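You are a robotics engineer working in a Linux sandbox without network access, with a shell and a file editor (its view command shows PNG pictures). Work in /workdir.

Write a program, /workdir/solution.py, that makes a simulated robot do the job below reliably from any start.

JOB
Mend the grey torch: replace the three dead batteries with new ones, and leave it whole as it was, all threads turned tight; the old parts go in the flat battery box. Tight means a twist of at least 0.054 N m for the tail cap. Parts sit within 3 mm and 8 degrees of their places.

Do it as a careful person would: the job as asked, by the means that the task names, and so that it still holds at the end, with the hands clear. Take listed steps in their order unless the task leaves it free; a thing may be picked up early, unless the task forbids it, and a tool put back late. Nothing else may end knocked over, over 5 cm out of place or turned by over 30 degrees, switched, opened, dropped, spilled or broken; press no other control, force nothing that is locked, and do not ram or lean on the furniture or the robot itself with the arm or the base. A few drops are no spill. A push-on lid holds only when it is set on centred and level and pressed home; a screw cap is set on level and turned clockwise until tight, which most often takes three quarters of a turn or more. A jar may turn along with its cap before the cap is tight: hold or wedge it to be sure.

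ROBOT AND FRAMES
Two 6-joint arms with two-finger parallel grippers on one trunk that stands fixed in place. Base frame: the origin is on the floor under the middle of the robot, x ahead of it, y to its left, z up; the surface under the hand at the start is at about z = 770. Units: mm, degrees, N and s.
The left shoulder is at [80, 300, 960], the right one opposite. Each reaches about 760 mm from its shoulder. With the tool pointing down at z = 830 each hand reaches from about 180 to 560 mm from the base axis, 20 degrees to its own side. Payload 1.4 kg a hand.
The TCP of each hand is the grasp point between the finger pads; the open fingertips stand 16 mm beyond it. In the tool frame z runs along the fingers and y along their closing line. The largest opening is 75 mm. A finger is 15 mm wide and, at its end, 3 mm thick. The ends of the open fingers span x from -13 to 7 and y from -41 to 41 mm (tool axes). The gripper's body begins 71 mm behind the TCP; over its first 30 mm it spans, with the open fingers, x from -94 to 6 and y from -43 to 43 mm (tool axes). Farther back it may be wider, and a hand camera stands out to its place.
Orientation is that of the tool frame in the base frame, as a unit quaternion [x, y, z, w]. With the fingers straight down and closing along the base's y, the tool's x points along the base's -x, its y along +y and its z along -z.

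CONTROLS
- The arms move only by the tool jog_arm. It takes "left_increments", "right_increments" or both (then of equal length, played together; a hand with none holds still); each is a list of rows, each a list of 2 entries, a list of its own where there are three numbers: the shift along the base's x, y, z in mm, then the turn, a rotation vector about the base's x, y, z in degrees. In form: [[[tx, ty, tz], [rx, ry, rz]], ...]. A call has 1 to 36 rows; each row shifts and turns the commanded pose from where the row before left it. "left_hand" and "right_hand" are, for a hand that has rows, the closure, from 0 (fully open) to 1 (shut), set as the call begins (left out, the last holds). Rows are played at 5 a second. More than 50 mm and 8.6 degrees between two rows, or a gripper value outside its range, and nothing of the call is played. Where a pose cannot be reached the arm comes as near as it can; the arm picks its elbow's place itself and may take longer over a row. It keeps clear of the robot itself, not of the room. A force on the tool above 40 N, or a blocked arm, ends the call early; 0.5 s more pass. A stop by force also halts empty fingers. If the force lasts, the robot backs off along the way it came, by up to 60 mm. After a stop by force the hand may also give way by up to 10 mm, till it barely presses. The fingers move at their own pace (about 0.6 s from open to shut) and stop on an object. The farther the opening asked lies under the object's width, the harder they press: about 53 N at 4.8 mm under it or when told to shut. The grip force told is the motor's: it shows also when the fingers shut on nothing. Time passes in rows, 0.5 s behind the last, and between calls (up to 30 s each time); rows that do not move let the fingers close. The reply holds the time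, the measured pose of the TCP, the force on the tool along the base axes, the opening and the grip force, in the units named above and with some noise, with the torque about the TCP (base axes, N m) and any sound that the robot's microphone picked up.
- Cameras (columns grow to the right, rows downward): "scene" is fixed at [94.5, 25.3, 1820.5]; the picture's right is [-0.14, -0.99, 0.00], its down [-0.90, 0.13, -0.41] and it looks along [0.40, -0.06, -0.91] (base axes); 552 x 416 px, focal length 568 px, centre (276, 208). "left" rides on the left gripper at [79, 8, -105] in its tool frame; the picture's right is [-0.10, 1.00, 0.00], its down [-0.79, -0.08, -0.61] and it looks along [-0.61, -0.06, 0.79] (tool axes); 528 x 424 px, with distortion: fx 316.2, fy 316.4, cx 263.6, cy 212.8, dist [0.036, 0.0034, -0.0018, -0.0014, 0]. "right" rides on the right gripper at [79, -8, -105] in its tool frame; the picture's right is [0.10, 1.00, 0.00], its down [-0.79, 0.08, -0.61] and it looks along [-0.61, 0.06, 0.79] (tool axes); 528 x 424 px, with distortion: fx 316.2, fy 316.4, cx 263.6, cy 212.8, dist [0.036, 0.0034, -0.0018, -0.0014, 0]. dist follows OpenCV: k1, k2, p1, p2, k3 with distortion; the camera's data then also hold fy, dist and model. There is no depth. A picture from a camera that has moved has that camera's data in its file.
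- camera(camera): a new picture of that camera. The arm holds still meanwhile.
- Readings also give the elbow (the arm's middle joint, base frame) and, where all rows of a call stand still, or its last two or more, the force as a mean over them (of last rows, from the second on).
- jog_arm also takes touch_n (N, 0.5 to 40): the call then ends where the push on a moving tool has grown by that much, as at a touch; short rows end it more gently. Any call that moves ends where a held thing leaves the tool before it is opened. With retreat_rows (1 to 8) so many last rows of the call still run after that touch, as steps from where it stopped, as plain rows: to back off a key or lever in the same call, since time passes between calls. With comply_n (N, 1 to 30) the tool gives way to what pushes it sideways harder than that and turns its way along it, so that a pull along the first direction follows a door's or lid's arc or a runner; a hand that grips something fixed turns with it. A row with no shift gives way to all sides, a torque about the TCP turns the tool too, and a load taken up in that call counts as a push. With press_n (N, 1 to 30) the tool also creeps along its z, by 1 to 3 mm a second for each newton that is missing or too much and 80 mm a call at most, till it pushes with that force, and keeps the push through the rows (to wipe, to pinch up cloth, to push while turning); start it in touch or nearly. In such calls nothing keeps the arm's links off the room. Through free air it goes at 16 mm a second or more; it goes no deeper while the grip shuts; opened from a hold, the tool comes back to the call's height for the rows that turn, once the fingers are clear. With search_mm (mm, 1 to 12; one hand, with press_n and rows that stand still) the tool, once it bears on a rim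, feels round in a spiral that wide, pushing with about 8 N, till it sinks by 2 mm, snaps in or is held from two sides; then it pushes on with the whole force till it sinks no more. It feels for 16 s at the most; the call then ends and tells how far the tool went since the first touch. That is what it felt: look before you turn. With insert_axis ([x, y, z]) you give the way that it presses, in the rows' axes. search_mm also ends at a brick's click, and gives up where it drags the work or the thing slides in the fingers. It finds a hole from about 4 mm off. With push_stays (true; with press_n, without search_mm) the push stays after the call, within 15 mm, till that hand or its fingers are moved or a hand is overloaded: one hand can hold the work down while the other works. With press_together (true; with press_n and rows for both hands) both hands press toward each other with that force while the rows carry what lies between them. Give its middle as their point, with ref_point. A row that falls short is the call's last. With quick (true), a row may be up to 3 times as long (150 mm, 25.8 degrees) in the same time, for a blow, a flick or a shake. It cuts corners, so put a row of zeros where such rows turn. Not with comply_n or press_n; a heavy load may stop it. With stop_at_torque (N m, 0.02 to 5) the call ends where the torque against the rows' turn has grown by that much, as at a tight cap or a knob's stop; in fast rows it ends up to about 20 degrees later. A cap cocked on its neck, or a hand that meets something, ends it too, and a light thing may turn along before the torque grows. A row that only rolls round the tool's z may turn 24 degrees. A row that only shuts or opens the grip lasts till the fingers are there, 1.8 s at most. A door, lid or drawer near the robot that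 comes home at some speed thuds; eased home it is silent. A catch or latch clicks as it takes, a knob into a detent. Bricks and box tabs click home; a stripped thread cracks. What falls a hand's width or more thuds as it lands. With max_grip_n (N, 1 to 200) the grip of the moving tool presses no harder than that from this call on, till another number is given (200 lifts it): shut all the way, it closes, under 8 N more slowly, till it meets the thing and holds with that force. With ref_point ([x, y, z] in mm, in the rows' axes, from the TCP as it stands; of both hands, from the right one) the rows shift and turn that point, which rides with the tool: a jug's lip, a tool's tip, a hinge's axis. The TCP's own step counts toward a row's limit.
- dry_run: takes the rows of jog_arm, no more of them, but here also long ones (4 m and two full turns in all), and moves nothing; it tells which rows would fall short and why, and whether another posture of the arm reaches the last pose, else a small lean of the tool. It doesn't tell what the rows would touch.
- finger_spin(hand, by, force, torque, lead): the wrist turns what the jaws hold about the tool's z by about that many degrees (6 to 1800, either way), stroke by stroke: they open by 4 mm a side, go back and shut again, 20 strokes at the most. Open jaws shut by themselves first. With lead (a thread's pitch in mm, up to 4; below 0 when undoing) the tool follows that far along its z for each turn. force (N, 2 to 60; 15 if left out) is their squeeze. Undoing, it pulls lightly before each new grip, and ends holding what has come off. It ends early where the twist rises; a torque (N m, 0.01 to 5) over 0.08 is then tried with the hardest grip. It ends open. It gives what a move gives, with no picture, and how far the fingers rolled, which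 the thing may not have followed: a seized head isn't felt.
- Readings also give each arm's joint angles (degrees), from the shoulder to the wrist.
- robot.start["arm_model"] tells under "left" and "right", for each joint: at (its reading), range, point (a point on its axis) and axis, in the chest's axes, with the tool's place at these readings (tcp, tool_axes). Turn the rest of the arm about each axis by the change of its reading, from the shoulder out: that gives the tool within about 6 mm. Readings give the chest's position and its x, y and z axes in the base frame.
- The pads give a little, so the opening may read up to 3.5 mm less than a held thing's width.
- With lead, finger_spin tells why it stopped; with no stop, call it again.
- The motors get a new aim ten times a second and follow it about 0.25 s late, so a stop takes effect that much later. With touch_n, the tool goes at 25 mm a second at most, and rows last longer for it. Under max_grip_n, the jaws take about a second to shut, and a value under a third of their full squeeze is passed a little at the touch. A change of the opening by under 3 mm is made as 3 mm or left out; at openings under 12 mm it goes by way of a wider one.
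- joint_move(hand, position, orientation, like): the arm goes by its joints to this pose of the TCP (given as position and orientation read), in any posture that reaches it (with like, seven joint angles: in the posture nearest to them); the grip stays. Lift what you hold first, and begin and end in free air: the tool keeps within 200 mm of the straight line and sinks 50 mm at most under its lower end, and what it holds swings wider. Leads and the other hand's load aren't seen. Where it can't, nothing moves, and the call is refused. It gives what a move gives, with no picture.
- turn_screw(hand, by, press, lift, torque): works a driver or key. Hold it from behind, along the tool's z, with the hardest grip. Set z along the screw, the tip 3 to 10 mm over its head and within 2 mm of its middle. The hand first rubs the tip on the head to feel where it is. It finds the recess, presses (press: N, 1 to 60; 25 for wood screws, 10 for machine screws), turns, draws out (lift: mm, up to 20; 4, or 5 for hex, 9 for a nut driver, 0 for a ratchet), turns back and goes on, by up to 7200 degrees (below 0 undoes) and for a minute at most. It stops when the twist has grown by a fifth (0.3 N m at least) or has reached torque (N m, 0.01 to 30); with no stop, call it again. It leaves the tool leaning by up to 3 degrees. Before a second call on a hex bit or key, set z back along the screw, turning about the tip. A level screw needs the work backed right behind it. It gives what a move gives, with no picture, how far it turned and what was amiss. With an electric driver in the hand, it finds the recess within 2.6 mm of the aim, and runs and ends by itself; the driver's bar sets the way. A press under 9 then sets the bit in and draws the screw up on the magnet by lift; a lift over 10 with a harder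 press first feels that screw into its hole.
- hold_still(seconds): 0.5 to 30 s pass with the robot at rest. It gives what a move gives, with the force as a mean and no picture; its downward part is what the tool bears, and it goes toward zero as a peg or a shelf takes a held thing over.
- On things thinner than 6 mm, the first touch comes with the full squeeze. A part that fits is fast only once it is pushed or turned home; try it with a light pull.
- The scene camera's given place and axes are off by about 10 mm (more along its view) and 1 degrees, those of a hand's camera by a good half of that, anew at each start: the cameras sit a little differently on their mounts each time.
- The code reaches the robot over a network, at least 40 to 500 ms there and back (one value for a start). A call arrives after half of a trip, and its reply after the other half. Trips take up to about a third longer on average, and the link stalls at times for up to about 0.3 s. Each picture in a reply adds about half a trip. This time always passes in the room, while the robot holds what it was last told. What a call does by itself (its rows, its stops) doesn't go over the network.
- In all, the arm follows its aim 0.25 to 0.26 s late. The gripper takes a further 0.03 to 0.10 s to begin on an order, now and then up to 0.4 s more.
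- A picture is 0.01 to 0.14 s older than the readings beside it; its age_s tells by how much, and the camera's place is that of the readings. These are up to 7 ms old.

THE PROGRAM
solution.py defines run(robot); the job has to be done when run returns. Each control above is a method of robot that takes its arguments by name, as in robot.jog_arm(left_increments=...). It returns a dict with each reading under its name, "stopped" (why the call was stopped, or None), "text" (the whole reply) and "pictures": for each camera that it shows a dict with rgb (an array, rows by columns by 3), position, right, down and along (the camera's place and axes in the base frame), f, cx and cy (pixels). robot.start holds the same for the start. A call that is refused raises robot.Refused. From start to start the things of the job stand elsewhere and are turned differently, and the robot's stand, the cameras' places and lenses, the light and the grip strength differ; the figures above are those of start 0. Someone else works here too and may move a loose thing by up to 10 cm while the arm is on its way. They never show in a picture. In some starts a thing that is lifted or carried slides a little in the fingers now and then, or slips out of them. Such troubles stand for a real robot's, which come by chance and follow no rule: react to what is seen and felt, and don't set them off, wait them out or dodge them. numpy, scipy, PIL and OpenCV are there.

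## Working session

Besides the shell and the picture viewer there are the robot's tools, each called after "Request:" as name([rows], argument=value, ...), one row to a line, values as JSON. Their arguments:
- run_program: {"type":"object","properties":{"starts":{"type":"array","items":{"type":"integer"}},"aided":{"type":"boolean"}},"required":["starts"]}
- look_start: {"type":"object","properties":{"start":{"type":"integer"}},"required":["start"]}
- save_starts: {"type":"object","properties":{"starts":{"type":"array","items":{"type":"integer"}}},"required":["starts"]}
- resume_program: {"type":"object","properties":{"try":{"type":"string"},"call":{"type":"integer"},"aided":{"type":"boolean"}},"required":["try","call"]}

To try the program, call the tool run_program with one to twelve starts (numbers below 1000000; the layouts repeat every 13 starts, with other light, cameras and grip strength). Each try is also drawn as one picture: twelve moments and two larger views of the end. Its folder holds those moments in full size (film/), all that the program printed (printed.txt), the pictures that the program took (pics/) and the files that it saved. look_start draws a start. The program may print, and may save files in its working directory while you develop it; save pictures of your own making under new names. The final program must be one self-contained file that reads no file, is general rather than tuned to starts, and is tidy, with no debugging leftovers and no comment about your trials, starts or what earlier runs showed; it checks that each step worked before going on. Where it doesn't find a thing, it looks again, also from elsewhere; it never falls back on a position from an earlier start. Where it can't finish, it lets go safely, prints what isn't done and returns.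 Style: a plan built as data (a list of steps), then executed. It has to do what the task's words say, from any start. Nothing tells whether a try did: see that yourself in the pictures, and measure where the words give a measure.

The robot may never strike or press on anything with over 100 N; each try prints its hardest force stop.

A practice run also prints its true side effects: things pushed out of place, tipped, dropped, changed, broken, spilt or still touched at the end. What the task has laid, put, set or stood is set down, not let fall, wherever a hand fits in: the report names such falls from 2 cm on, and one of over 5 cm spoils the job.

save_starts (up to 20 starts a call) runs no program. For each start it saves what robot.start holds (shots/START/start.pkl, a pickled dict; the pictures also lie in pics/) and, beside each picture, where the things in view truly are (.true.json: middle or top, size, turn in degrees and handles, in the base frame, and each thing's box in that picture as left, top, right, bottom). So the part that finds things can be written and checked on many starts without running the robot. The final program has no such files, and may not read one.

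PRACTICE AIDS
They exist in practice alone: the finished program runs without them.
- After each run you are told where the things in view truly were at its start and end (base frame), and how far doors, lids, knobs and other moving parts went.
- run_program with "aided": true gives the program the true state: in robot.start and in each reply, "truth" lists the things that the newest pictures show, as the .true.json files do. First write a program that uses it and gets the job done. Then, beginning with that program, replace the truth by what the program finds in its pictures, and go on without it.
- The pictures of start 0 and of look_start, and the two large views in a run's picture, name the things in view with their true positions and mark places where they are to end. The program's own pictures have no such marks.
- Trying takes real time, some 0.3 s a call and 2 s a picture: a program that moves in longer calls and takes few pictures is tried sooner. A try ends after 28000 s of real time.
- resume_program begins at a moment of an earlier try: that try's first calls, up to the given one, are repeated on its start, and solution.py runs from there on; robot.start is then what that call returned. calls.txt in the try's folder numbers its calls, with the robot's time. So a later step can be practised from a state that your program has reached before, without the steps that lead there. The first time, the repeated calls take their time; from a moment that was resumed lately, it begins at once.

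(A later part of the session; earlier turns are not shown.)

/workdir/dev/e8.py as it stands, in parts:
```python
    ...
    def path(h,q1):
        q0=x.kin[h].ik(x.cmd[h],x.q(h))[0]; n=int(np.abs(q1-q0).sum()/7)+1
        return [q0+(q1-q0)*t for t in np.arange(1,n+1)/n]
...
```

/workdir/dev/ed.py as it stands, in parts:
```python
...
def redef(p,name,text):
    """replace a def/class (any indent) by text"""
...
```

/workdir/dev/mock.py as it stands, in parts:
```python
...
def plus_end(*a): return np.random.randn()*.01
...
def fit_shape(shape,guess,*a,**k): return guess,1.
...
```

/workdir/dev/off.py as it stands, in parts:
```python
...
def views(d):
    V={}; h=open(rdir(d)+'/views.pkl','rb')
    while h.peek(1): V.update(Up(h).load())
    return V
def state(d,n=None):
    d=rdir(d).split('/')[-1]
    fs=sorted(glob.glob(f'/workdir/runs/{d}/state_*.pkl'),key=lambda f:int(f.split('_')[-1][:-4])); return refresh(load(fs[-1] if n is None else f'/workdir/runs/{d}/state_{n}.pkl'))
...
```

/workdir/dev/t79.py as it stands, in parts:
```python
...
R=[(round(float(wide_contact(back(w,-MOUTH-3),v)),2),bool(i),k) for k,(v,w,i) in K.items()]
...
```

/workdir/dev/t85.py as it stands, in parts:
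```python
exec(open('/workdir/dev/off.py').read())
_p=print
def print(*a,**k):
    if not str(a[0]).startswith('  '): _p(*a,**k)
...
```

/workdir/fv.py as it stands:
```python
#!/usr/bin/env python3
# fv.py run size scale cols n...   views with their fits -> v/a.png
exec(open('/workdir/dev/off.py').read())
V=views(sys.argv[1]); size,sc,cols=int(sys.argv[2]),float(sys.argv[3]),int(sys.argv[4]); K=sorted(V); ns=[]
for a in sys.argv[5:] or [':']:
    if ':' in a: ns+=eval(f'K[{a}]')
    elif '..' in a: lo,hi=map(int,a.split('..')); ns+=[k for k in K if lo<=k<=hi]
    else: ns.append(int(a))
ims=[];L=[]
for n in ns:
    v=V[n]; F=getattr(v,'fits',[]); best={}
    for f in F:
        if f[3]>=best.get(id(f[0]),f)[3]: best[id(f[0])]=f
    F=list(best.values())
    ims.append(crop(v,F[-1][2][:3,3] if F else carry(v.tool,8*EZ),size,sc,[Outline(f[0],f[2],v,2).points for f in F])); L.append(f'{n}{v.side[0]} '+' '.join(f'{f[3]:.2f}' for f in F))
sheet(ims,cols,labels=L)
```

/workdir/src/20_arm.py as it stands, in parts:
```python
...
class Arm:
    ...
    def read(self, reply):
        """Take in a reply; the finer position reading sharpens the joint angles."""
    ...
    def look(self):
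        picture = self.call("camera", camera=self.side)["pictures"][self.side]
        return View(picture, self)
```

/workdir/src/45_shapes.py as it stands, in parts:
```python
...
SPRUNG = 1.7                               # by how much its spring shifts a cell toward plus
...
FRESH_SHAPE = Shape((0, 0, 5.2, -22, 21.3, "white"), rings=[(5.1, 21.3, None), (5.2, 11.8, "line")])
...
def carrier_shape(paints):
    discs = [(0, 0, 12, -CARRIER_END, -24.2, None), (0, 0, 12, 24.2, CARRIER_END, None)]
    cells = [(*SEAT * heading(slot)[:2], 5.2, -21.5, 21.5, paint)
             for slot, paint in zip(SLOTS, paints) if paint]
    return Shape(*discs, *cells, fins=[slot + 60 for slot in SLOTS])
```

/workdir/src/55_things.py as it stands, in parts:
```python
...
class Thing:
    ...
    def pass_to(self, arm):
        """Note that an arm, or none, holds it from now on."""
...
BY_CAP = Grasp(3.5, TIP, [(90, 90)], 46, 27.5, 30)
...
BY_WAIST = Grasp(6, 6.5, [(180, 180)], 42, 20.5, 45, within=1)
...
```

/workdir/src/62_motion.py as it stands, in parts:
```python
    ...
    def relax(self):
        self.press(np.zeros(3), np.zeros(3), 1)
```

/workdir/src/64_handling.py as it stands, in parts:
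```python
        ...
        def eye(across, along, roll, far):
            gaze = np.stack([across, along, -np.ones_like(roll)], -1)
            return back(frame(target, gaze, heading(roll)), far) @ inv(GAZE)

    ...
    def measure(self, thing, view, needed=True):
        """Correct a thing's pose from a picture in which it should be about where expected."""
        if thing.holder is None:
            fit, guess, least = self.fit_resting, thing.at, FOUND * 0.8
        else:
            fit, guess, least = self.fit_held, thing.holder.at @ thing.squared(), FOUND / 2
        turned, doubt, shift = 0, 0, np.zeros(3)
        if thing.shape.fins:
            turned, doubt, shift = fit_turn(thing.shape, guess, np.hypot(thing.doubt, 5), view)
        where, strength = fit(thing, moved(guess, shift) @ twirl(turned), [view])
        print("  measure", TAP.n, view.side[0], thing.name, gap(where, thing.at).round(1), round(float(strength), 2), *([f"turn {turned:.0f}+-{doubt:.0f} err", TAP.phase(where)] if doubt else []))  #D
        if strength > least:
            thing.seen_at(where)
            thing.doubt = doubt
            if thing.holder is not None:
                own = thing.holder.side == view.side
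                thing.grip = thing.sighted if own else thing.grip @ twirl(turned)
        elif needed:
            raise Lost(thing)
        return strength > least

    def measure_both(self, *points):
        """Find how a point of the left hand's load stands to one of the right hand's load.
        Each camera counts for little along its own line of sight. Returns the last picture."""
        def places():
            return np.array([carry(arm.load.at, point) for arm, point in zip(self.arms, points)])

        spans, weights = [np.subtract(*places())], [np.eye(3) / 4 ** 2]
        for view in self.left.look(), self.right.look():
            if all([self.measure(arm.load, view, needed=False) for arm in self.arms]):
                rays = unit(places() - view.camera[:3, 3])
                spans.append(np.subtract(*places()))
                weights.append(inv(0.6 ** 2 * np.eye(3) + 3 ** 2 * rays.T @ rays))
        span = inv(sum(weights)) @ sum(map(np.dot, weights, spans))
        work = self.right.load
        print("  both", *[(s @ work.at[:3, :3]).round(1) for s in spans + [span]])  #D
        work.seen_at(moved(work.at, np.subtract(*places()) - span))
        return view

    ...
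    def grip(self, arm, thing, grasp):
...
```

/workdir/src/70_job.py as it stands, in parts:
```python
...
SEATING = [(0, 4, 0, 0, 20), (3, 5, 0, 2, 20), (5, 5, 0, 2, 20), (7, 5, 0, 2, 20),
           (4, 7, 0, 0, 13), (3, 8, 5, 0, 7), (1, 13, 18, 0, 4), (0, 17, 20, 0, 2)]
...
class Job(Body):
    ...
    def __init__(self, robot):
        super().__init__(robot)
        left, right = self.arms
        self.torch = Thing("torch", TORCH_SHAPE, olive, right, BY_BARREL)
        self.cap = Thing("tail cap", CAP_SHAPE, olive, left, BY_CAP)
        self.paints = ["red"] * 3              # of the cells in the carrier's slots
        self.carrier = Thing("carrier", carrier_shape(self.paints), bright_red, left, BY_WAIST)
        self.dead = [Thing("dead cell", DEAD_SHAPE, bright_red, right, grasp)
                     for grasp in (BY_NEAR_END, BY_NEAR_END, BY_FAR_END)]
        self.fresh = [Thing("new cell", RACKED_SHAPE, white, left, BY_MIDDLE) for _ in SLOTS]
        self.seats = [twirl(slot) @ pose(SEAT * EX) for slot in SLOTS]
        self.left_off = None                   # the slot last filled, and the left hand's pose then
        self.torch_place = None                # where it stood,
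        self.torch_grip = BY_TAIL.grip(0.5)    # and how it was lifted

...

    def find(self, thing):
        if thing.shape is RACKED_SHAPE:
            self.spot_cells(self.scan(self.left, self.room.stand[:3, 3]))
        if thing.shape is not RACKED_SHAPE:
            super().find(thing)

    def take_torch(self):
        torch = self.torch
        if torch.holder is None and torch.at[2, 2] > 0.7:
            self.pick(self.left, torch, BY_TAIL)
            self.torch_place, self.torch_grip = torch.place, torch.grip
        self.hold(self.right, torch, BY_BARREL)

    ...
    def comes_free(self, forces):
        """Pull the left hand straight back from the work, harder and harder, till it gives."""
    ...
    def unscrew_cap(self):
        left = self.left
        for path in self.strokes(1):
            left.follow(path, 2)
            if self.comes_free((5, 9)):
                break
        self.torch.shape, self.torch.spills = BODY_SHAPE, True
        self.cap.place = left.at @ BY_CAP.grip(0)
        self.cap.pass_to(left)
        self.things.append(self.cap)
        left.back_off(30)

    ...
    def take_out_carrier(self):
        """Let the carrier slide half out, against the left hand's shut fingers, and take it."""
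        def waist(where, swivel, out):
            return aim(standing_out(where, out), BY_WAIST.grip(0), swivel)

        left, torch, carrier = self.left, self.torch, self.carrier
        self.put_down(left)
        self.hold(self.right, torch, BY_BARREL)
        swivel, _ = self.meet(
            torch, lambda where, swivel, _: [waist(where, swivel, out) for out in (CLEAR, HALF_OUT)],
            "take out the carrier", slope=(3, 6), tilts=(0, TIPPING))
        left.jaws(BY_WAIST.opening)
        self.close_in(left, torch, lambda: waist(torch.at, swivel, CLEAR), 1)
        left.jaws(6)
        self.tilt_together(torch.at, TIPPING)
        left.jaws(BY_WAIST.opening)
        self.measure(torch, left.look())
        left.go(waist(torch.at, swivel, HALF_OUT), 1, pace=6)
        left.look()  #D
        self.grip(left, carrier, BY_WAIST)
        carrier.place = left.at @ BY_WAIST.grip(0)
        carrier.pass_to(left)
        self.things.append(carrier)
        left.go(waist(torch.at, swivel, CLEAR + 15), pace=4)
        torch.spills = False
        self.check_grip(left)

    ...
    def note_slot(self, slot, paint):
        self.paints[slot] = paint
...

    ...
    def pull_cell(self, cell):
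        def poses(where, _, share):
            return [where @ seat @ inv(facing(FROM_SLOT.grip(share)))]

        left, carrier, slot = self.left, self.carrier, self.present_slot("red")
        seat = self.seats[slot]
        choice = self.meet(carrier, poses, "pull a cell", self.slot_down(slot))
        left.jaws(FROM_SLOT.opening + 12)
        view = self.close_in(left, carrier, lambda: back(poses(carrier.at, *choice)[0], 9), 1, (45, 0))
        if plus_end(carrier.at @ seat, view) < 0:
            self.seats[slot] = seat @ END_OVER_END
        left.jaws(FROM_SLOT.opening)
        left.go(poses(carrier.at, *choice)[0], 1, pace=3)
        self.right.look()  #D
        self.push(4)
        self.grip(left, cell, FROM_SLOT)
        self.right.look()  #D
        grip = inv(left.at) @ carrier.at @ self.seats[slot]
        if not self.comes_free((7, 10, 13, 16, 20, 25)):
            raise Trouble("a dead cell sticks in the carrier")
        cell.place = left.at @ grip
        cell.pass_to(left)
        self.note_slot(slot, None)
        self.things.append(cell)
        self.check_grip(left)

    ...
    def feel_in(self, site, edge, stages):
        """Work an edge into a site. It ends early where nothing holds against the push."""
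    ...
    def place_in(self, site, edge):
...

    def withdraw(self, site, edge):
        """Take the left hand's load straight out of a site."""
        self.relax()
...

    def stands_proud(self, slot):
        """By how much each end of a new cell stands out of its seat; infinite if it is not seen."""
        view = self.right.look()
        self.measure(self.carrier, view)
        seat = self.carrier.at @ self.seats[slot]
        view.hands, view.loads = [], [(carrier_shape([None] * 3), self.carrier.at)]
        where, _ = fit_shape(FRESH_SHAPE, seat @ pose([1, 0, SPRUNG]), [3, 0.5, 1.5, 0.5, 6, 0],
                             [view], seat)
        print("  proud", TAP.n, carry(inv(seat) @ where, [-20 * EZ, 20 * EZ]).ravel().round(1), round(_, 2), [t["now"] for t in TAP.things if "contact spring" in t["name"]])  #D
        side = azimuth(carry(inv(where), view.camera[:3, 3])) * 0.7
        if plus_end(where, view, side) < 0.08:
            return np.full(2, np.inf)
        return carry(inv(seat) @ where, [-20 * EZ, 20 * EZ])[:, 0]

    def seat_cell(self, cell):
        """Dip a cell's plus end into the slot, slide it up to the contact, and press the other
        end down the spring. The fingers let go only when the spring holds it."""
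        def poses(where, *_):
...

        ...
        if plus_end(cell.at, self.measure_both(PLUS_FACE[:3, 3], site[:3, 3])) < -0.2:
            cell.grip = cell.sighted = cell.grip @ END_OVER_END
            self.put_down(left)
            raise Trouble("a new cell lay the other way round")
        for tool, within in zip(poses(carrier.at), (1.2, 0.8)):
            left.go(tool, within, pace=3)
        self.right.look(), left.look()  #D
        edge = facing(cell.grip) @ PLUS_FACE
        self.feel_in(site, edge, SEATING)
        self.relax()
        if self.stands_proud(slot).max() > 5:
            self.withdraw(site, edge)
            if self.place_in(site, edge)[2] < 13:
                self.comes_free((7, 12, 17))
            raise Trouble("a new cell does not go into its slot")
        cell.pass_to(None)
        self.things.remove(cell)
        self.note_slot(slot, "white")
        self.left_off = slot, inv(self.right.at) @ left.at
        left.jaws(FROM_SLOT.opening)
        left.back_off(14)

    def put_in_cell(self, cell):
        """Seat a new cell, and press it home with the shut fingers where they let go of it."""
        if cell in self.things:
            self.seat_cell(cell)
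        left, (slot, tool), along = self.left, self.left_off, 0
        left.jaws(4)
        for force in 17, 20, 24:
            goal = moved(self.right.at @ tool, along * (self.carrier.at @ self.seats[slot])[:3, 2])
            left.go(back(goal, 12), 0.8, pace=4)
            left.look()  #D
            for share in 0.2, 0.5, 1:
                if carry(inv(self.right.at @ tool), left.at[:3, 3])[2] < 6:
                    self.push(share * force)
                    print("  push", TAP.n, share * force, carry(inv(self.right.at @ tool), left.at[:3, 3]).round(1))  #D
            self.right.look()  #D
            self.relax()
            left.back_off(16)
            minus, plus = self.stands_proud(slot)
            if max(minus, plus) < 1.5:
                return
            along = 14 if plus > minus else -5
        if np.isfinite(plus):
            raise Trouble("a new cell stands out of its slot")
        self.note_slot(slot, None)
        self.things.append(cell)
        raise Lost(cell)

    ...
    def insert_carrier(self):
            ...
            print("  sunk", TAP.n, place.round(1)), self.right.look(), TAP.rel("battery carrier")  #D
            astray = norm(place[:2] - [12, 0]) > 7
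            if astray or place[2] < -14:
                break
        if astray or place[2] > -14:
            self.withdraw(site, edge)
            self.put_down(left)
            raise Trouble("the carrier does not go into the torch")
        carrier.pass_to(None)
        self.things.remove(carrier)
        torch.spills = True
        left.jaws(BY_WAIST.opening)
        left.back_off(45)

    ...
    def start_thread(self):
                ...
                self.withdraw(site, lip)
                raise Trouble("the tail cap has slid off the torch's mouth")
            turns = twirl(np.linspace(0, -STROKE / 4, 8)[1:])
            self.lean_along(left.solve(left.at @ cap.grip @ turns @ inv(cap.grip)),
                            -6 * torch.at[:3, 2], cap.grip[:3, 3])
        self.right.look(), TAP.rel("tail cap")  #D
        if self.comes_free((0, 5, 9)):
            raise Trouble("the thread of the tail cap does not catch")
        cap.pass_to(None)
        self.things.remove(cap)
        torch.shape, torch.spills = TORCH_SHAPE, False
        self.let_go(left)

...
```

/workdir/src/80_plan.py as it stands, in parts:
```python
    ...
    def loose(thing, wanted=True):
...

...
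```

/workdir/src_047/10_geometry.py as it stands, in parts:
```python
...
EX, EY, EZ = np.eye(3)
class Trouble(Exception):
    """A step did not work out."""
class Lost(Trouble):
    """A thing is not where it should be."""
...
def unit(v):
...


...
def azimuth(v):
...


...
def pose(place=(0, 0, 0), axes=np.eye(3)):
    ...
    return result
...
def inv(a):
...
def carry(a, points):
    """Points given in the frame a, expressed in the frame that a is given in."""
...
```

```bash
cd /workdir && python3 - <<'E'
import sys; sys.path.insert(0,'/workdir/dev'); from ed import *
redef('70','stands_proud','''
    def stands_proud(self, slot):
        """By how much each end of a new cell stands out of its seat; infinite if it is not seen."""
        view = self.right.look()
        if self.paints[slot]:
            self.measure(self.carrier, view, needed=False)
        carrier = self.right.at @ self.carrier.grip
        seat = carrier @ self.seats[slot]
        view.hands, view.loads = [], [(carrier_shape([None] * 3), carrier)]
        where, strength = fit_shape(FRESH_SHAPE, seat @ pose([1, 0, SPRUNG]),
                                    [3, 0.5, 1.5, 0.5, 6, 0], [view], seat)
        print("  proud", TAP.n, carry(inv(seat) @ where, [-20 * EZ, 20 * EZ]).ravel().round(1), round(strength, 2), [t["now"] for t in TAP.things if "contact spring" in t["name"]])  #D
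        ring = plus_end(where, view, 0.7 * azimuth(carry(inv(where), view.camera[:3, 3])))
        if ring < max(0.08, 0.85 - strength):
            return np.full(2, np.inf)
        return carry(inv(seat) @ where, [-20 * EZ, 20 * EZ])[:, 0]
''')
sub('70','''        self.feel_in(site, edge, SEATING)
        self.relax()
        if self.stands_proud(slot).max() > 5:
            self.withdraw(site, edge)
            if self.place_in(site, edge)[2] < 13:
                self.comes_free((7, 12, 17))
            raise Trouble("a new cell does not go into its slot")
        cell.pass_to(None)
        self.things.remove(cell)
        self.note_slot(slot, "white")
        self.left_off = slot, inv(self.right.at) @ left.at
''','''        self.seating = slot, inv(self.right.at) @ poses(carrier.at)[2]
        self.feel_in(site, edge, SEATING)
        self.relax()
        if self.stands_proud(slot).max() > 5.5:
            self.withdraw(site, edge)
            if self.place_in(site, edge)[2] < 13:
                self.comes_free((7, 12, 17))
            self.seating = None
            raise Trouble("a new cell does not go into its slot")
        self.seating = slot, inv(self.right.at) @ left.at
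        self.note_seated(cell)
''','''    def put_in_cell(self''','''    def note_seated(self, cell):
        self.build_in(cell)
        self.note_slot(self.seating[0], "white")

    def put_in_cell(self''',
'self.left, self.left_off, 0','self.left, self.seating, 0',
'''            if max(minus, plus) < 1.5:
                return
''','''            if max(minus, plus) < 1.5:
                self.seating = None
                return
''','''        self.note_slot(slot, None)
        self.things.append(cell)
        raise Lost(cell)''','''        self.seating = None
        self.note_slot(slot, None)
        self.things.append(cell)
        raise Lost(cell)''',
"self.left_off = None                   # the slot last filled, and the left hand's pose then",
"self.seating = None                    # the slot being filled, and the left hand's pose there",
'''    def find(self, thing):
''','''    def find(self, thing):
        if self.seating is not None and thing in self.fresh:
            return self.note_seated(thing)     # the check of its slot will tell if it is not there
''',
'''        carrier.pass_to(None)
        self.things.remove(carrier)
''','''        self.build_in(carrier)
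''','''        cap.pass_to(None)
        self.things.remove(cap)
''','''        self.build_in(cap)
''','''        cell.pass_to(None)
        self.things.remove(cell)
''','''        self.build_in(cell)
''',
'''        self.cap.place = left.at @ BY_CAP.grip(0)
        self.cap.pass_to(left)
        self.things.append(self.cap)
''','''        self.take_off(self.cap, BY_CAP.grip(0))
''','''        carrier.place = left.at @ BY_WAIST.grip(0)
        carrier.pass_to(left)
        self.things.append(carrier)
''','''        self.take_off(carrier, BY_WAIST.grip(0))
''','''        cell.place = left.at @ grip
        cell.pass_to(left)
        self.note_slot(slot, None)
        self.things.append(cell)
''','''        self.take_off(cell, grip)
        self.note_slot(slot, None)
''','''    def take_torch(self):''','''    def take_off(self, part, grip):
        """Note that a part has come loose in the left hand."""
        part.place = self.left.at @ grip
        part.pass_to(self.left)
        self.things.append(part)

    def build_in(self, part):
        """Note that a part is no longer loose."""
        part.pass_to(None)
        self.things.remove(part)

    def take_torch(self):''')
s=open('/workdir/src/70_job.py').read().replace('take_off','note_loose').replace('build_in','note_stowed'); open('/workdir/src/70_job.py','w').write(s)
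sub('64','''        return strength > least

    def measure_both''','''        return strength * (strength > least)

    def measure_both''',
'''"""Correct a thing's pose from a picture in which it should be about where expected."""''',
'''"""Correct a thing's pose from a picture in which it should be about where expected.
        Returns how strongly it shows there."""''',
'''            if all([self.measure(arm.load, view, needed=False) for arm in self.arms]):
                rays = unit(places() - view.camera[:3, 3])
''','''            strength = min([self.measure(arm.load, view, needed=False) for arm in self.arms])
            if strength:
                rays, blur = unit(places() - view.camera[:3, 3]), max(0.6, 0.2 / strength ** 2)
''','inv(0.6 ** 2 * np.eye(3)','inv(blur ** 2 * np.eye(3)','np.eye(3) / 4 ** 2','np.eye(3) / 3 ** 2')
E
grep -h "^  spot" runs/04[4-7]_start*/log.txt | sed -E 's/array//g; s/ +/ /g; s/\.,/,/g; s/[()]//g' | cut -c1-210 | grep -v "spot torch"; grep -h "^  spot torch" runs/047_start*/log.txt | sed -E 's/array//g; s/ +/ /g; s/\.,/,/g; s/[()]//g' | cut -c1-260
```

```text
 spot new cell [0.34, 0.34, 0.34, 0.34] [[ 462, -109, 773.], 0.08, [ 459, -103, 772.], 0.1, [ 381, -195, 773.], 0.53, [ 381, -199, 773.], 0.53]
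 spot new cell [0.55, 0.55, 0.51, 0.51] [[ 506, -317, 774.], 0.27, [ 506, -318, 774.], 0.25, [ 380, -243, 772.], 0.19, [ 381, -243, 772.], 0.26]
 spot new cell [0.39, 0.39, 0.29, 0.29] [[592, 138, 772.], 1.0, [591, 138, 772.], 0.89, [600, 15, 773.], 0.57, [600, 15, 773.], 0.64]
 spot carrier [0.43, 0.43, 0.36, 0.36] [[349, 67, 773.], 0.25, [350, 54, 770.], 0.36, [375, -34, 778.], 0.33, [381, -47, 776.], 0.4]
 spot new cell [0.72, 0.72, 0.58, 0.58] [[352, 15, 773.], 1.62, [352, 14, 773.], 1.57, [ 344, -129, 774.], 0.31, [ 344, -131, 774.], 0.22]
 spot carrier [0.41, 0.41, 0.36, 0.36] [[458, 60, 764.], 0.26, [460, 61, 764.], 0.25, [397, 107, 777.], 0.23, [397, 107, 777.], 0.25]
 spot carrier [0.35, 0.35, 0.3, 0.3] [[398, 119, 769.], 0.17, [398, 119, 769.], 0.16, [455, 46, 775.], 0.25, [455, 58, 768.], 0.2]
 spot carrier [0.39, 0.39, 0.38, 0.38] [[462, 62, 763.], 0.25, [462, 62, 763.], 0.26, [392, 119, 777.], 0.22, [392, 120, 776.], 0.22]
 spot carrier [0.56, 0.56, 0.33, 0.33] [[ 364, -149, 779.], 0.14, [ 364, -149, 779.], 0.15, [ 469, -330, 779.], 0.15, [ 469, -330, 779.], 0.15]
 spot carrier [0.24, 0.24, 0.16, 0.16] [[374, 163, 777.], 0.2, [374, 162, 777.], 0.19]
 spot carrier [0.46, 0.46, 0.36, 0.36] [[464, 60, 765.], 0.26, [460, 60, 765.], 0.26, [404, 103, 775.], 0.19, [399, 105, 775.], 0.13]
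 spot carrier [0.4, 0.4, 0.36, 0.36] [[397, 118, 770.], 0.15, [396, 119, 770.], 0.16, [467, 59, 780.], 0.16, [470, 59, 777.], 0.16]
 spot carrier [0.53, 0.53, 0.39, 0.39] [[ 361, -169, 781.], 0.1, [ 363, -158, 777.], 0.06, [374, 142, 769.], 0.11, [371, 137, 778.], 0.15]
 spot carrier [0.58, 0.58, 0.45, 0.45] [[ 365, -162, 780.], 0.16, [ 364, -161, 778.], 0.17, [ 345, -148, 778.], 0.08, [ 345, -148, 778.], 0.09]
 spot carrier [0.29, 0.29, 0.17, 0.17] [[380, 158, 773.], 0.14, [387, 159, 774.], 0.1]
 spot carrier [0.47, 0.47, 0.35, 0.35] [[462, 57, 769.], 0.2, [465, 60, 765.], 0.25, [400, 106, 777.], 0.18, [399, 106, 777.], 0.17]
 spot carrier [0.39, 0.39, 0.38, 0.38] [[401, 118, 770.], 0.15, [401, 119, 771.], 0.17, [376, 154, 770.], 0.16, [376, 156, 769.], 0.17]
 spot carrier [0.58, 0.58, 0.4, 0.4] [[ 357, -164, 784.], 0.06, [ 358, -167, 784.], 0.05, [397, 117, 780.], 0.19, [399, 118, 774.], 0.19]
 spot carrier [0.58, 0.58, 0.41, 0.41] [[ 363, -163, 777.], 0.15, [ 365, -149, 779.], 0.14, [ 367, -160, 776.], 0.1, [ 366, -160, 777.], 0.11]
 spot carrier [0.23, 0.23, 0.17, 0.17] [[377, 155, 770.], 0.15, [366, 156, 771.], 0.14]
 spot carrier [0.49, 0.49, 0.46, 0.46] [[ 350, -149, 779.], 0.17, [ 350, -149, 779.], 0.17, [460, 57, 770.], 0.19, [461, 57, 770.], 0.19]
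 spot carrier [0.4, 0.4, 0.38, 0.38] [[399, 118, 769.], 0.19, [400, 119, 770.], 0.2, [366, 155, 769.], 0.17, [374, 155, 769.], 0.15]
 spot carrier [0.48, 0.48, 0.38, 0.38] [[ 362, -147, 779.], 0.05, [ 362, -146, 780.], 0.07, [373, 139, 779.], 0.16, [372, 139, 776.], 0.09]
 spot carrier [0.59, 0.59, 0.41, 0.41] [[ 364, -163, 777.], 0.19, [ 364, -149, 779.], 0.1, [ 377, -168, 779.], 0.08, [ 379, -177, 773.], 0.05]
 spot carrier [0.26, 0.26, 0.19, 0.19] [[373, 143, 778.], 0.28, [372, 147, 777.], 0.22]
 spot carrier [0.49, 0.49, 0.43, 0.43] [[ 351, -153, 781.], 0.14, [ 351, -153, 781.], 0.15, [461, 57, 770.], 0.2, [460, 60, 766.], 0.26]
 spot carrier [0.41, 0.41, 0.39, 0.39] [[398, 119, 769.], 0.18, [399, 119, 770.], 0.14, [465, 59, 778.], 0.14, [464, 68, 780.], 0.09]
 spot carrier [0.53, 0.53, 0.39, 0.39] [[ 345, -155, 778.], 0.08, [ 345, -155, 778.], 0.09, [457, 45, 777.], 0.35, [460, 61, 765.], 0.26]
 spot new cell [0.41, 0.41, 0.39, 0.39] [[195, 122, 773.], 0.14, [194, 122, 772.], 0.14, [ 303, -133, 773.], 0.24, [ 304, -133, 773.], 0.23]
 spot new cell [0.35, 0.35, 0.32, 0.32] [[261, 208, 772.], 0.06, [260, 207, 772.], 0.04, [461, 218, 771.], 0.3, [461, 217, 772.], 0.4]
 spot new cell [0.3, 0.3, 0.3, 0.3] [[252, 105, 772.], 0.05, [253, 106, 773.], 0.04, [403, 90, 774.], 0.24, [403, 89, 774.], 0.24]
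 spot new cell [0.44, 0.44, 0.41, 0.41] [[ 354, -242, 773.], 0.31, [ 354, -245, 772.], 0.47, [367, -39, 773.], 1.77, [367, -40, 773.], 1.35]
 spot new cell [0.38, 0.38, 0.38, 0.38] [[ 365, -131, 774.], 0.15, [ 360, -130, 773.], 0.15, [195, 130, 773.], 0.13, [195, 129, 773.], 0.12]
 spot new cell [0.33, 0.33, 0.31, 0.31] [[465, 212, 772.], 0.5, [465, 211, 770.], 0.62, [229, 194, 772.], 0.04, [236, 187, 771.], 0.05]
 spot carrier [0.6, 0.6, 0.46, 0.46] [[422, -95, 775.], 0.38, [422, -95, 776.], 0.38, [ 303, -267, 780.], 0.11, [ 302, -267, 780.], 0.1]
 spot dead cell [0.77, 0.77, 0.66, 0.66] [[276, 136, 774.], 1.18, [277, 136, 774.], 1.18, [354, -16, 773.], 1.05, [355, -16, 773.], 1.05]
 spot new cell [0.6, 0.6, 0.55, 0.55] [[376, -28, 772.], 0.43, [376, -28, 772.], 0.32, [ 467, -161, 773.], 0.22, [ 468, -161, 773.], 0.28]
 spot new cell [0.9, 0.9, 0.53, 0.53] [[319, 440, 774.], 1.46, [319, 440, 774.], 1.68, [417, 511, 776.], 0.45, [420, 514, 772.], 0.39]
 spot torch [0.84, 0.24, 0.23, 0.35, 0.35, 0.34, 0.34] [[435, -54, 820.], 0.41, [344, 311, 821.], 0.11, [343, -83, 819.], 0.12, [471, -73, 783.], 0.12, [468, -74, 785.], 0.1, [467, -29, 785.], 0.13, [470, -36, 781.], 0.12]
 spot torch [0.71, 0.3, 0.26, 0.34, 0.34, 0.32, 0.32] [[337, 146, 819.], 0.41, [474, -40, 819.], 0.09, [489, -5, 822.], 0.08, [351, 116, 786.], 0.05, [347, 124, 784.], 0.06, [228, 189, 784.], 0.04, [229, 175, 783.], 0.04]
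 spot torch [0.44, 0.32, 0.32, 0.3, 0.3, 0.3, 0.3] [[346, 89, 820.], 0.5, [468, -23, 824.], 0.17, [ 400, -208, 821.], 0.1, [225, 249, 783.], 0.01, [226, 247, 783.], 0.01, [220, 267, 784.], 0.03, [211, 255, 784.], 0.02]
 spot torch [0.72, 0.31, 0.3, 0.33, 0.33, 0.29, 0.29] [[311, 226, 822.], 0.49, [464, 8, 823.], 0.14, [373, 314, 820.], 0.09, [301, 255, 781.], 0.14, [303, 259, 786.], 0.1, [248, 214, 783.], 0.11, [249, 217, 785.], 0.13]
 spot torch [0.29, 0.25, 0.25, 0.76, 0.76, 0.61, 0.61] [[363, -70, 820.], 0.07, [474, 59, 821.], 0.07, [397, -98, 823.], 0.05, [413, 138, 781.], 0.3, [416, 136, 782.], 0.44, [444, 123, 781.], 0.29, [423, 133, 782.], 0.25]
 spot torch [0.57, 0.29, 0.26, 0.32, 0.32, 0.3, 0.3] [[ 435, -117, 821.], 0.31, [490, -77, 820.], 0.11, [365, 192, 821.], 0.04, [ 282, -161, 783.], 0.06, [ 285, -161, 783.], 0.07, [243, 190, 783.], 0.12, [243, 191, 784.], 0.13]
 spot torch [0.8, 0.27, 0.25, 0.34, 0.34, 0.34, 0.34] [[362, 172, 820.], 0.45, [ 547, -144, 819.], 0.1, [ 418, -199, 822.], 0.01, [389, 139, 784.], 0.09, [389, 146, 785.], 0.06, [670, 177, 781.], 0.19, [678, 180, 786.], 0.18]
 spot torch [0.69, 0.31, 0.28, 0.43, 0.43, 0.35, 0.35] [[448, -13, 816.], 0.46, [477, 8, 820.], 0.12, [333, 413, 822.], 0.02, [486, -17, 782.], 0.11, [486, -19, 786.], 0.15, [534, -32, 786.], 0.19, [530, -32, 783.], 0.12]
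 spot torch [0.41, 0.35, 0.34, 0.38, 0.38, 0.35, 0.35] [[352, 92, 817.], 0.47, [366, 315, 819.], 0.06, [449, -5, 821.], 0.1, [347, 54, 785.], 0.16, [342, 52, 783.], 0.13, [229, 251, 783.], 0.04, [220, 261, 784.], 0.03]
 spot torch [0.71, 0.71, 0.49, 0.49] [[236, 101, 785.], 0.38, [221, 96, 785.], 0.29, [205, 89, 785.], 0.18, [200, 88, 781.], 0.17]
 spot torch [0.84, 0.31, 0.29, 0.35, 0.35, 0.35, 0.35] [[353, 209, 821.], 0.43, [547, -22, 821.], 0.1, [ 392, -129, 823.], 0.05, [337, -61, 776.], 0.13, [335, -61, 776.], 0.14, [361, 241, 785.], 0.1, [358, 247, 784.], 0.07]
 spot torch [0.78, 0.29, 0.26, 0.44, 0.44, 0.32, 0.32] [[390, -95, 819.], 0.51, [ 437, -156, 822.], 0.08, [ 441, -120, 820.], 0.06, [ 411, -125, 785.], 0.13, [ 405, -129, 788.], 0.15, [390, -95, 783.], 0.1, [ 390, -101, 784.], 0.13]
 spot torch [0.84, 0.23, 0.22, 0.46, 0.46, 0.41, 0.41] [[389, -92, 820.], 0.51, [ 367, -247, 822.], 0.09, [ 355, -190, 823.], 0.1, [ 234, -158, 784.], 0.15, [ 241, -157, 782.], 0.21, [ 255, -158, 782.], 0.15, [ 263, -157, 782.], 0.19]
```

```bash
cd /workdir && grep -A1 -E "^[a-z].*: (stopped|the .* has slipped)" runs/04[4-7]_start*/log.txt | grep TROUBLE | sed -E "s/runs\///; s/\/log.txt-//; s/'//g" | cut -c1-170; sed -n '/^def sightings/,/^class Room/p' src/50_room.py; sed -n 50,90p src/30_view.py; sed -n 1,/^def.sightings/p src/50_room.py
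```

```text
044_start15  TROUBLE 224 [carry_out, take_out_carrier, tilt_together, play]
044_start15  TROUBLE 248 [carry_out, take_out_carrier, tilt_together, play]
044_start17  TROUBLE 564 [carry_out, seat_cell, press_home, push, press, play]
044_start20  TROUBLE 219 [carry_out, take_out_carrier, tilt_together, play]
044_start23  TROUBLE 803 [carry_out, insert_carrier, follow, play]
046_start16  TROUBLE 876 [carry_out, seat_cell, feel_in, lean_along, play]
046_start30  TROUBLE 265 [carry_out, pull_cell, present_slot, hold, hand_over, close_in, travel, follow, play]
047_start41  TROUBLE 483 [carry_out, pull_cell, comes_free, press, play]
047_start41  TROUBLE 703 [carry_out, put_down, set_down, settle, play]
047_start42  TROUBLE 95 [carry_out, take_torch, hold, hand_over, meet, travel, follow, play]
047_start44  TROUBLE 327 [carry_out, pull_cell, comes_free, press, play]
047_start49  TROUBLE 666 [carry_out, put_in_cell, seat_cell, withdraw, go, follow, play]
047_start51  TROUBLE 100 [carry_out, take_torch, pick, go, follow, play]
def sightings(views, likeness, size, height, allowed=True, count=1):
    """The places at a height where an oblong patch of a certain look stands out most, as
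    poses with x along the patch, each with how well it matches (about 0 to 1)."""
    images = [np.float32(likeness(*cv2.split(view.colour()))) for view in views]
    seen = [view.values(image, MAP + height * EZ) for view, image in zip(views, images)]
    seen = np.nansum(seen, 0) / np.maximum(np.isfinite(seen).sum(0), min(len(views), 2.5))
    half = int(size[0] * 0.6 / MAP_STEP) + 4
    offsets = grid(*[np.arange(-half, half + 1) * MAP_STEP] * 2, [0]).reshape(2 * half + 1, -1, 3)
    yaws, matches = np.arange(0, 180, 180 if size[0] == size[1] else 4), []
    for yaw in yaws:
        out = (np.abs(offsets @ turn(yaw * EZ))[..., :2] - np.divide(size[:2], 2)).max(-1)
        rim, around = (out < 0) & (out > -14), (out > 1) & (out < 13)
        matches.append(cv2.filter2D(seen, -1, rim / rim.sum() - around / around.sum()))
    match, yaws, found = np.max(matches, 0) * allowed, yaws[np.argmax(matches, 0)], []
    for _ in range(count):
        best = np.unravel_index(match.argmax(), match.shape)
        found.append((pose(MAP[best] + height * EZ, turn(yaws[best] * EZ)), match[best]))
        match[norm(MAP - MAP[best]) < 20] = 0
    return found


def box_distance(where, size, points):
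    out = np.abs(carry(inv(where), points)) - np.divide(size, 2)
    return norm(np.maximum(out, 0)) + np.minimum(out.max(-1), 0)


def room_in_box(balls):
    """How far balls in the box's frame, lowered from above, keep from its heap and its walls."""
    heap = carry(np.array(HEAP), grid([0], [0], np.linspace(-19, 19, 9))).reshape(-1, 3)
    to_heap = norm(np.maximum(balls[..., None, :3] - heap, [-np.inf, -np.inf, 0])).min(-1) - 5.2
    to_walls = np.maximum(BOX_SHAPE.inset(balls[..., :3]), balls[..., 2])
    return (to_heap - balls[..., 3]).min(-1), (to_walls - balls[..., 3]).min(-1)


class Room:
    def project(self, points, camera=None):
        local = carry(inv(self.camera if camera is None else camera), points)
        flat = np.clip(local[..., :2] / np.maximum(local[..., 2:], 1), -3, 3)
        x, y = flat[..., 0], flat[..., 1]
        k1, k2, p1, p2, k3 = self.lens
        r2 = x * x + y * y
        gain = 1 + r2 * (k1 + r2 * (k2 + r2 * k3)) + 2 * (p1 * y + p2 * x)
        return np.stack([x * gain + p2 * r2, y * gain + p1 * r2], -1) * self.focal + self.centre

    def colour(self):
        """Lightness, redness and yellowness of each pixel, against the table top's."""
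        return (self.tone - self.ground) @ np.float32([[1 / 3, 1, 0], [1 / 3, -1, 1], [1 / 3, 0, -1]])

    def values(self, image, points):
        """What an image of this view holds where points of the room lie; NaN if unseen."""
        pixels = self.project(points)
        values = sample(image, pixels)
        values[sample(self.free, pixels) == 0] = np.nan
        return values

    def flatten(self, pixels):
        """Pixels as points of the undistorted image plane."""
        flat = (np.asarray(pixels, float) - self.centre) / self.focal
        return cv2.undistortPoints(flat.reshape(-1, 1, 2), np.eye(3), self.lens).reshape(flat.shape)

    def rays(self, pixels):
        return unit(np.insert(self.flatten(pixels), 2, 1, -1) @ self.camera[:3, :3].T)

    def on_level(self, pixels, height):
        rays, eye = self.rays(pixels), self.camera[:3, 3]
        return eye + rays * (height - eye[2]) / np.minimum(rays[..., 2:], -1e-3)


def consensus(values):
    """The median over the views that see a point; NaN where none does."""
    ranked = np.sort(values, 0)
    count = np.isfinite(ranked).sum(0, keepdims=True)
    return np.take_along_axis(ranked, np.r_[(count - 1) // 2, count // 2], 0).mean(0)


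# ---------------------------------------------------------------- the room

MAP_STEP = 4.0
MAP = grid(np.arange(140, 800, MAP_STEP), np.arange(-560, 560, MAP_STEP), [0]).reshape(165, -1, 3)
STAND = np.array([150.0, 68, 22])
BOX = np.array([92.5, 72.5, 42])
HEAP = [frame(height * EZ, heading(yaw), EZ)                 # flat cells that lie in it already
        for height, yaw in ((-33.5, -30), (-23, -27), (-12.5, -50))]
BOX_SHAPE = Tub(BOX, [(where, Shape((0, 0, 5.2, -21.7, 21.7, None))) for where in HEAP])
CLUTTER_HEIGHT = 44
CARD = np.array([435.0, 100, 320])                          # with the prop behind it
CARD_LEAN = 27


def colour_map(views, height):
    """Lightness, redness and yellowness over the map, for what lies at a height."""
    seen = [view.values(view.colour(), MAP + height * EZ) for view in views]
    return np.moveaxis(consensus(seen), -1, 0)


def opened(mask, size):
    return cv2.morphologyEx(mask.astype(np.uint8), cv2.MORPH_OPEN, np.ones((size, size))) > 0


def wooden(light, red, yellow):
    return (light > 0.3) & (red > 0) & (red + yellow > 0.17) & (yellow < 0.6)


def reddish(light, red, yellow):
    return (red > 0.2) & (yellow < 0.25)


def bright_red(light, red, yellow):
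    return red > 0.45


def white(light, red, yellow):
    return (light > 0.5) & (np.abs(red) < 0.2) & (yellow < 0.08)


def olive(light, red, yellow):
    return (np.abs(cv2.GaussianBlur(red, (0, 0), 2) + 0.11) < 0.07) & (light < 1)


def power_symbol(light, red, yellow):
    """A small light mark with nothing as light all around it."""
    spots = []
    for radius in 6, 9, 13:
        ring = cv2.circle(np.zeros((2 * radius + 1,) * 2, np.uint8), (radius, radius), radius, 1)
        blurred = cv2.GaussianBlur(light, (0, 0), radius / 4)
        spots.append(blurred - cv2.dilate(blurred, ring))
    return np.clip(cv2.dilate(np.max(spots, 0) * (np.abs(red) < 0.25), np.ones((13, 13))) * 3, 0, 1)


def sightings(views, likeness, size, height, allowed=True, count=1):
```

```bash
cd /workdir && grep -h "measure.*tail cap" runs/047_start*/log.txt | awk '{print $NF}' | sort -n | tr '\n' ' '; echo; grep -c "spot carrier" runs/04[4-7]_start*/log.txt | grep -v ':0'; cat > dev/t86.py <<'E'
exec(open('/workdir/dev/off.py').read())
for run in sys.argv[1:]:
    V=views(run); last=None
    for n in sorted(V):
        v=V[n]
        if 'look_at' not in getattr(v,'tag',''): continue
        c=[t for t in getattr(v,'truth',[]) if t['name']=='battery carrier']
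        print(run[-2:],n,v.side[0],[(t['centre'],t.get('tilt')) for t in c if t['centre'][2]<800],end='; ') if n>100 else 0
    print()
E
python3 dev/t86.py 047_start44 047_start49 046_start30 046_start24| cut -c1-1500
```

```text
0.38 0.47 0.48 0.49 0.5 0.51 0.51 0.52 0.54 0.54 0.54 0.54 0.55 0.55 0.55 0.56 0.58 0.59 0.59 0.59 0.59 0.6 0.6 0.6 0.61 0.61 0.61 0.61 0.61 0.63 0.64 0.64 0.65 0.66 0.67 0.67 0.67 0.68 0.68 0.68 0.69 0.7 0.7 0.7 0.7 0.7 0.72 0.72 0.72 0.74 0.74 0.75 0.76 0.76 0.8 0.81 
runs/044_start17/log.txt:1
runs/044_start23/log.txt:23
runs/046_start30/log.txt:1

49 673 l []; 49 676 l []; 49 679 l []; 
30 272 r [([427.0, -91.0, 782.0], 90)]; 30 274 r [([427.0, -91.0, 782.0], 90)]; 30 276 r [([427.0, -91.0, 782.0], 90)]; 
```

```bash
cd /workdir && python3 dev/t86.py 044_start23 044_start17 | cut -c1-700; grep -A25 "TROUBLE 265" runs/046_start30/log.txt | cut -c1-150; ./fv.py 046_start30 120 3 3 272 274 276
```

```text
23 811 l []; 23 813 l []; 23 816 l []; 23 818 l []; 23 820 l []; 23 822 l []; 23 824 l []; 23 826 l []; 23 828 l []; 23 831 r []; 23 833 r []; 23 835 r []; 23 837 l []; 23 839 l []; 23 841 l []; 23 845 l []; 23 847 l []; 23 849 l []; 23 851 l []; 23 853 l []; 23 855 l []; 23 857 l []; 23 859 l []; 23 861 l []; 23 864 r []; 23 866 r []; 23 868 r []; 23 870 l []; 23 872 l []; 23 874 l []; 23 878 l []; 23 880 l []; 23 882 l []; 23 884 l []; 23 886 l []; 23 888 l []; 23 890 l []; 23 892 l []; 23 894 l []; 23 897 r []; 23 899 r []; 23 901 r []; 23 903 l []; 23 905 l []; 23 907 l []; 23 911 l []; 23 913 l []; 23 915 l []; 23 917 l []; 23 919 l []; 23 921 l []; 23 923 l []; 23 925 l []; 23 927 l []
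17 572 l []; 17 574 l []; 17 577 l []; 17 660 l []; 17 662 l []; 17 664 l []; 
  TROUBLE 265 ['carry_out', 'pull_cell', 'present_slot', 'hold', 'hand_over', 'close_in', 'travel', 'follow', 'play']
  choose look [  0.24  -0.33 119.43 312.84] 0.37
  choose look [  0.35   0.2  114.54 310.  ] 0.24
  choose look [ -0.18   0.36  84.81 310.  ] 0.18
  spot carrier [0.6, 0.6, 0.46, 0.46] [(array([422., -95., 775.]), 0.38), (array([422., -95., 776.]), 0.38), (array([ 303., -267.,  780.]), 0.11), (ar
  choose pick up the carrier [-0.01  0.06] 206.11
    cost [0.98] [-0.   0.1]
      [('left', array([  51.,   63.,   54.,   63.,   90., -136.]), np.float64(-19.0))] room [-8.1]
      [('left', array([  51.,   60.,   47.,   73.,   90., -136.]), np.float64(-19.0))] room [31.2]
      [('left', array([  51.,   60.,   50.,   70.,   90., -136.]), np.float64(-19.0))] room [17.9]
  choose pick up the carrier [0.18 0.55] 3.74
  measure 280 l carrier [ 4.3  4.4 -1.  37.3 -3.9  0.8] 0.58 turn -38+-7 err 7
  measure 282 l carrier [-0.9 -1.5 -0.2 -0.  -0.1  0. ] 0.54 turn 0+-5 err 7
  measure 284 l carrier [-0.1 -0.3 -0.1 -2.4  0.7 -0.4] 0.52 turn 2+-6 err 5
  grip 287 carrier 21.7
  choose set down the carrier [ 360.34  -34.63  -13.77 -158.02   -0.07    0.33] 0.59
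  measure 290 l carrier [  2.9   0.7  -0.9 -11.4  -4.7  -0.5] 0.55 turn 12+-7 err 1
  unsettled 301 [-0.53  0.04  0.16  0.57 -0.33 -0.03]
  measure 306 l carrier [-4.7  1.3 -3.  -7.  -2.7  0.6] 0.61 turn 8+-9 err -3
pull out dead cell 1: there is no room or reach to pick up the carrier
  TROUBLE 306 ['carry_out', 'pull_cell', 'present_slot', 'hold', 'pick', 'choose']
  choose pick up the carrier [-0.69  1.  ] 0.94
  measure 312 l carrier [-0.6 -1.8 -1.8  2.6  0.3 -1.8] 0.57 turn -2+-5 err 1
  measure 316 l carrier [-3.  -0.1 -2.9  2.5  0.5  0.4] 0.56 turn -2+-5 err 3
  measure 324 l carrier [-2.1 -1.7 -0.9  2.3  1.  -1.2] 0.37 turn -2+-4 err 7
  unsettled 334 [-1.53 -5.   -1.97 -0.57  0.42  0.16]
```

View /workdir/v/a.png

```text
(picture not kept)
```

```bash
cd /workdir && cat > dev/t87.py <<'E'
exec(open('/workdir/dev/off.py').read())
for run in sys.argv[1:]:
    V=views(run); j=state(run); R={}
    for n in sorted(V):
        v=V[n]
        if 'pick/close_in' not in getattr(v,'tag',''): continue
        for sh,g,w,s in getattr(v,'fits',[]):
            if abs(w[2,2])<.5 and s>.3: R.setdefault(v.side[0]+str(sh.radius),[]).append(round(w[2,3]-j.room.top-sh.radius,1))
    print(run[-2:],round(j.room.top,1),*[k+':'+' '.join(map(str,x)) for k,x in R.items()],sep='\n   ')
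E
python3 dev/t87.py 047_start{39,40,43,44,45,46,49}
```

```text
39
   767.5
   l5.2:1.0 0.4 -0.0 1.4 0.8 1.0 0.7 -0.3 -0.4
   r16:-2.7 -2.5 -1.6
40
   767.5
   l5.2:-1.8 -2.8 -3.2 -1.9 -2.2 -2.0 -2.2 -2.6 -2.8
   r16:-3.4 -2.8 -1.8
   r5.2:-0.5 -0.6 -0.8
43
   767.5
   l5.2:-0.8 -1.8 -1.9 -1.2 -2.0 -2.4 -0.6 -1.6 -2.0
   r16:-3.5 -3.7 -1.6
   r5.2:1.8 1.5 1.4 1.8 2.0 2.1 -0.2 -0.8 -1.1
44
   767.5
   l5.2:-1.5 -2.5 -2.6 -1.9 -2.9 -3.7 -1.7 -2.6 -3.5
   r16:-2.6 -3.6 -2.4
45
   767.5
   l5.2:-1.5 -2.2 -2.9 -1.7 -2.7 -3.2 -3.0 -3.6 -3.8
   r16:-4.0 -3.6 -2.6
   r5.2:0.9 0.2 -0.1 -0.2 -0.5 -0.9 -0.2 -0.8 -0.5
46
   767.5
   l5.2:-1.9 -2.2 -2.6 -1.8 -2.3 -2.2 -1.4 -1.5 -1.1
   r16:0.4 0.7 -0.2 -1.7 -2.1 -1.3
   r5.2:-0.3 -0.5 -1.1 -1.1 -1.4 -1.8 0.9 0.5 0.3
49
   767.5
   l5.2:-1.0 -1.7 -1.5 -0.8 -1.6 -1.8
   l12:-2.4 -2.4 -2.8 -2.6 -3.5 -3.6 -2.0 -2.7 -2.8
```

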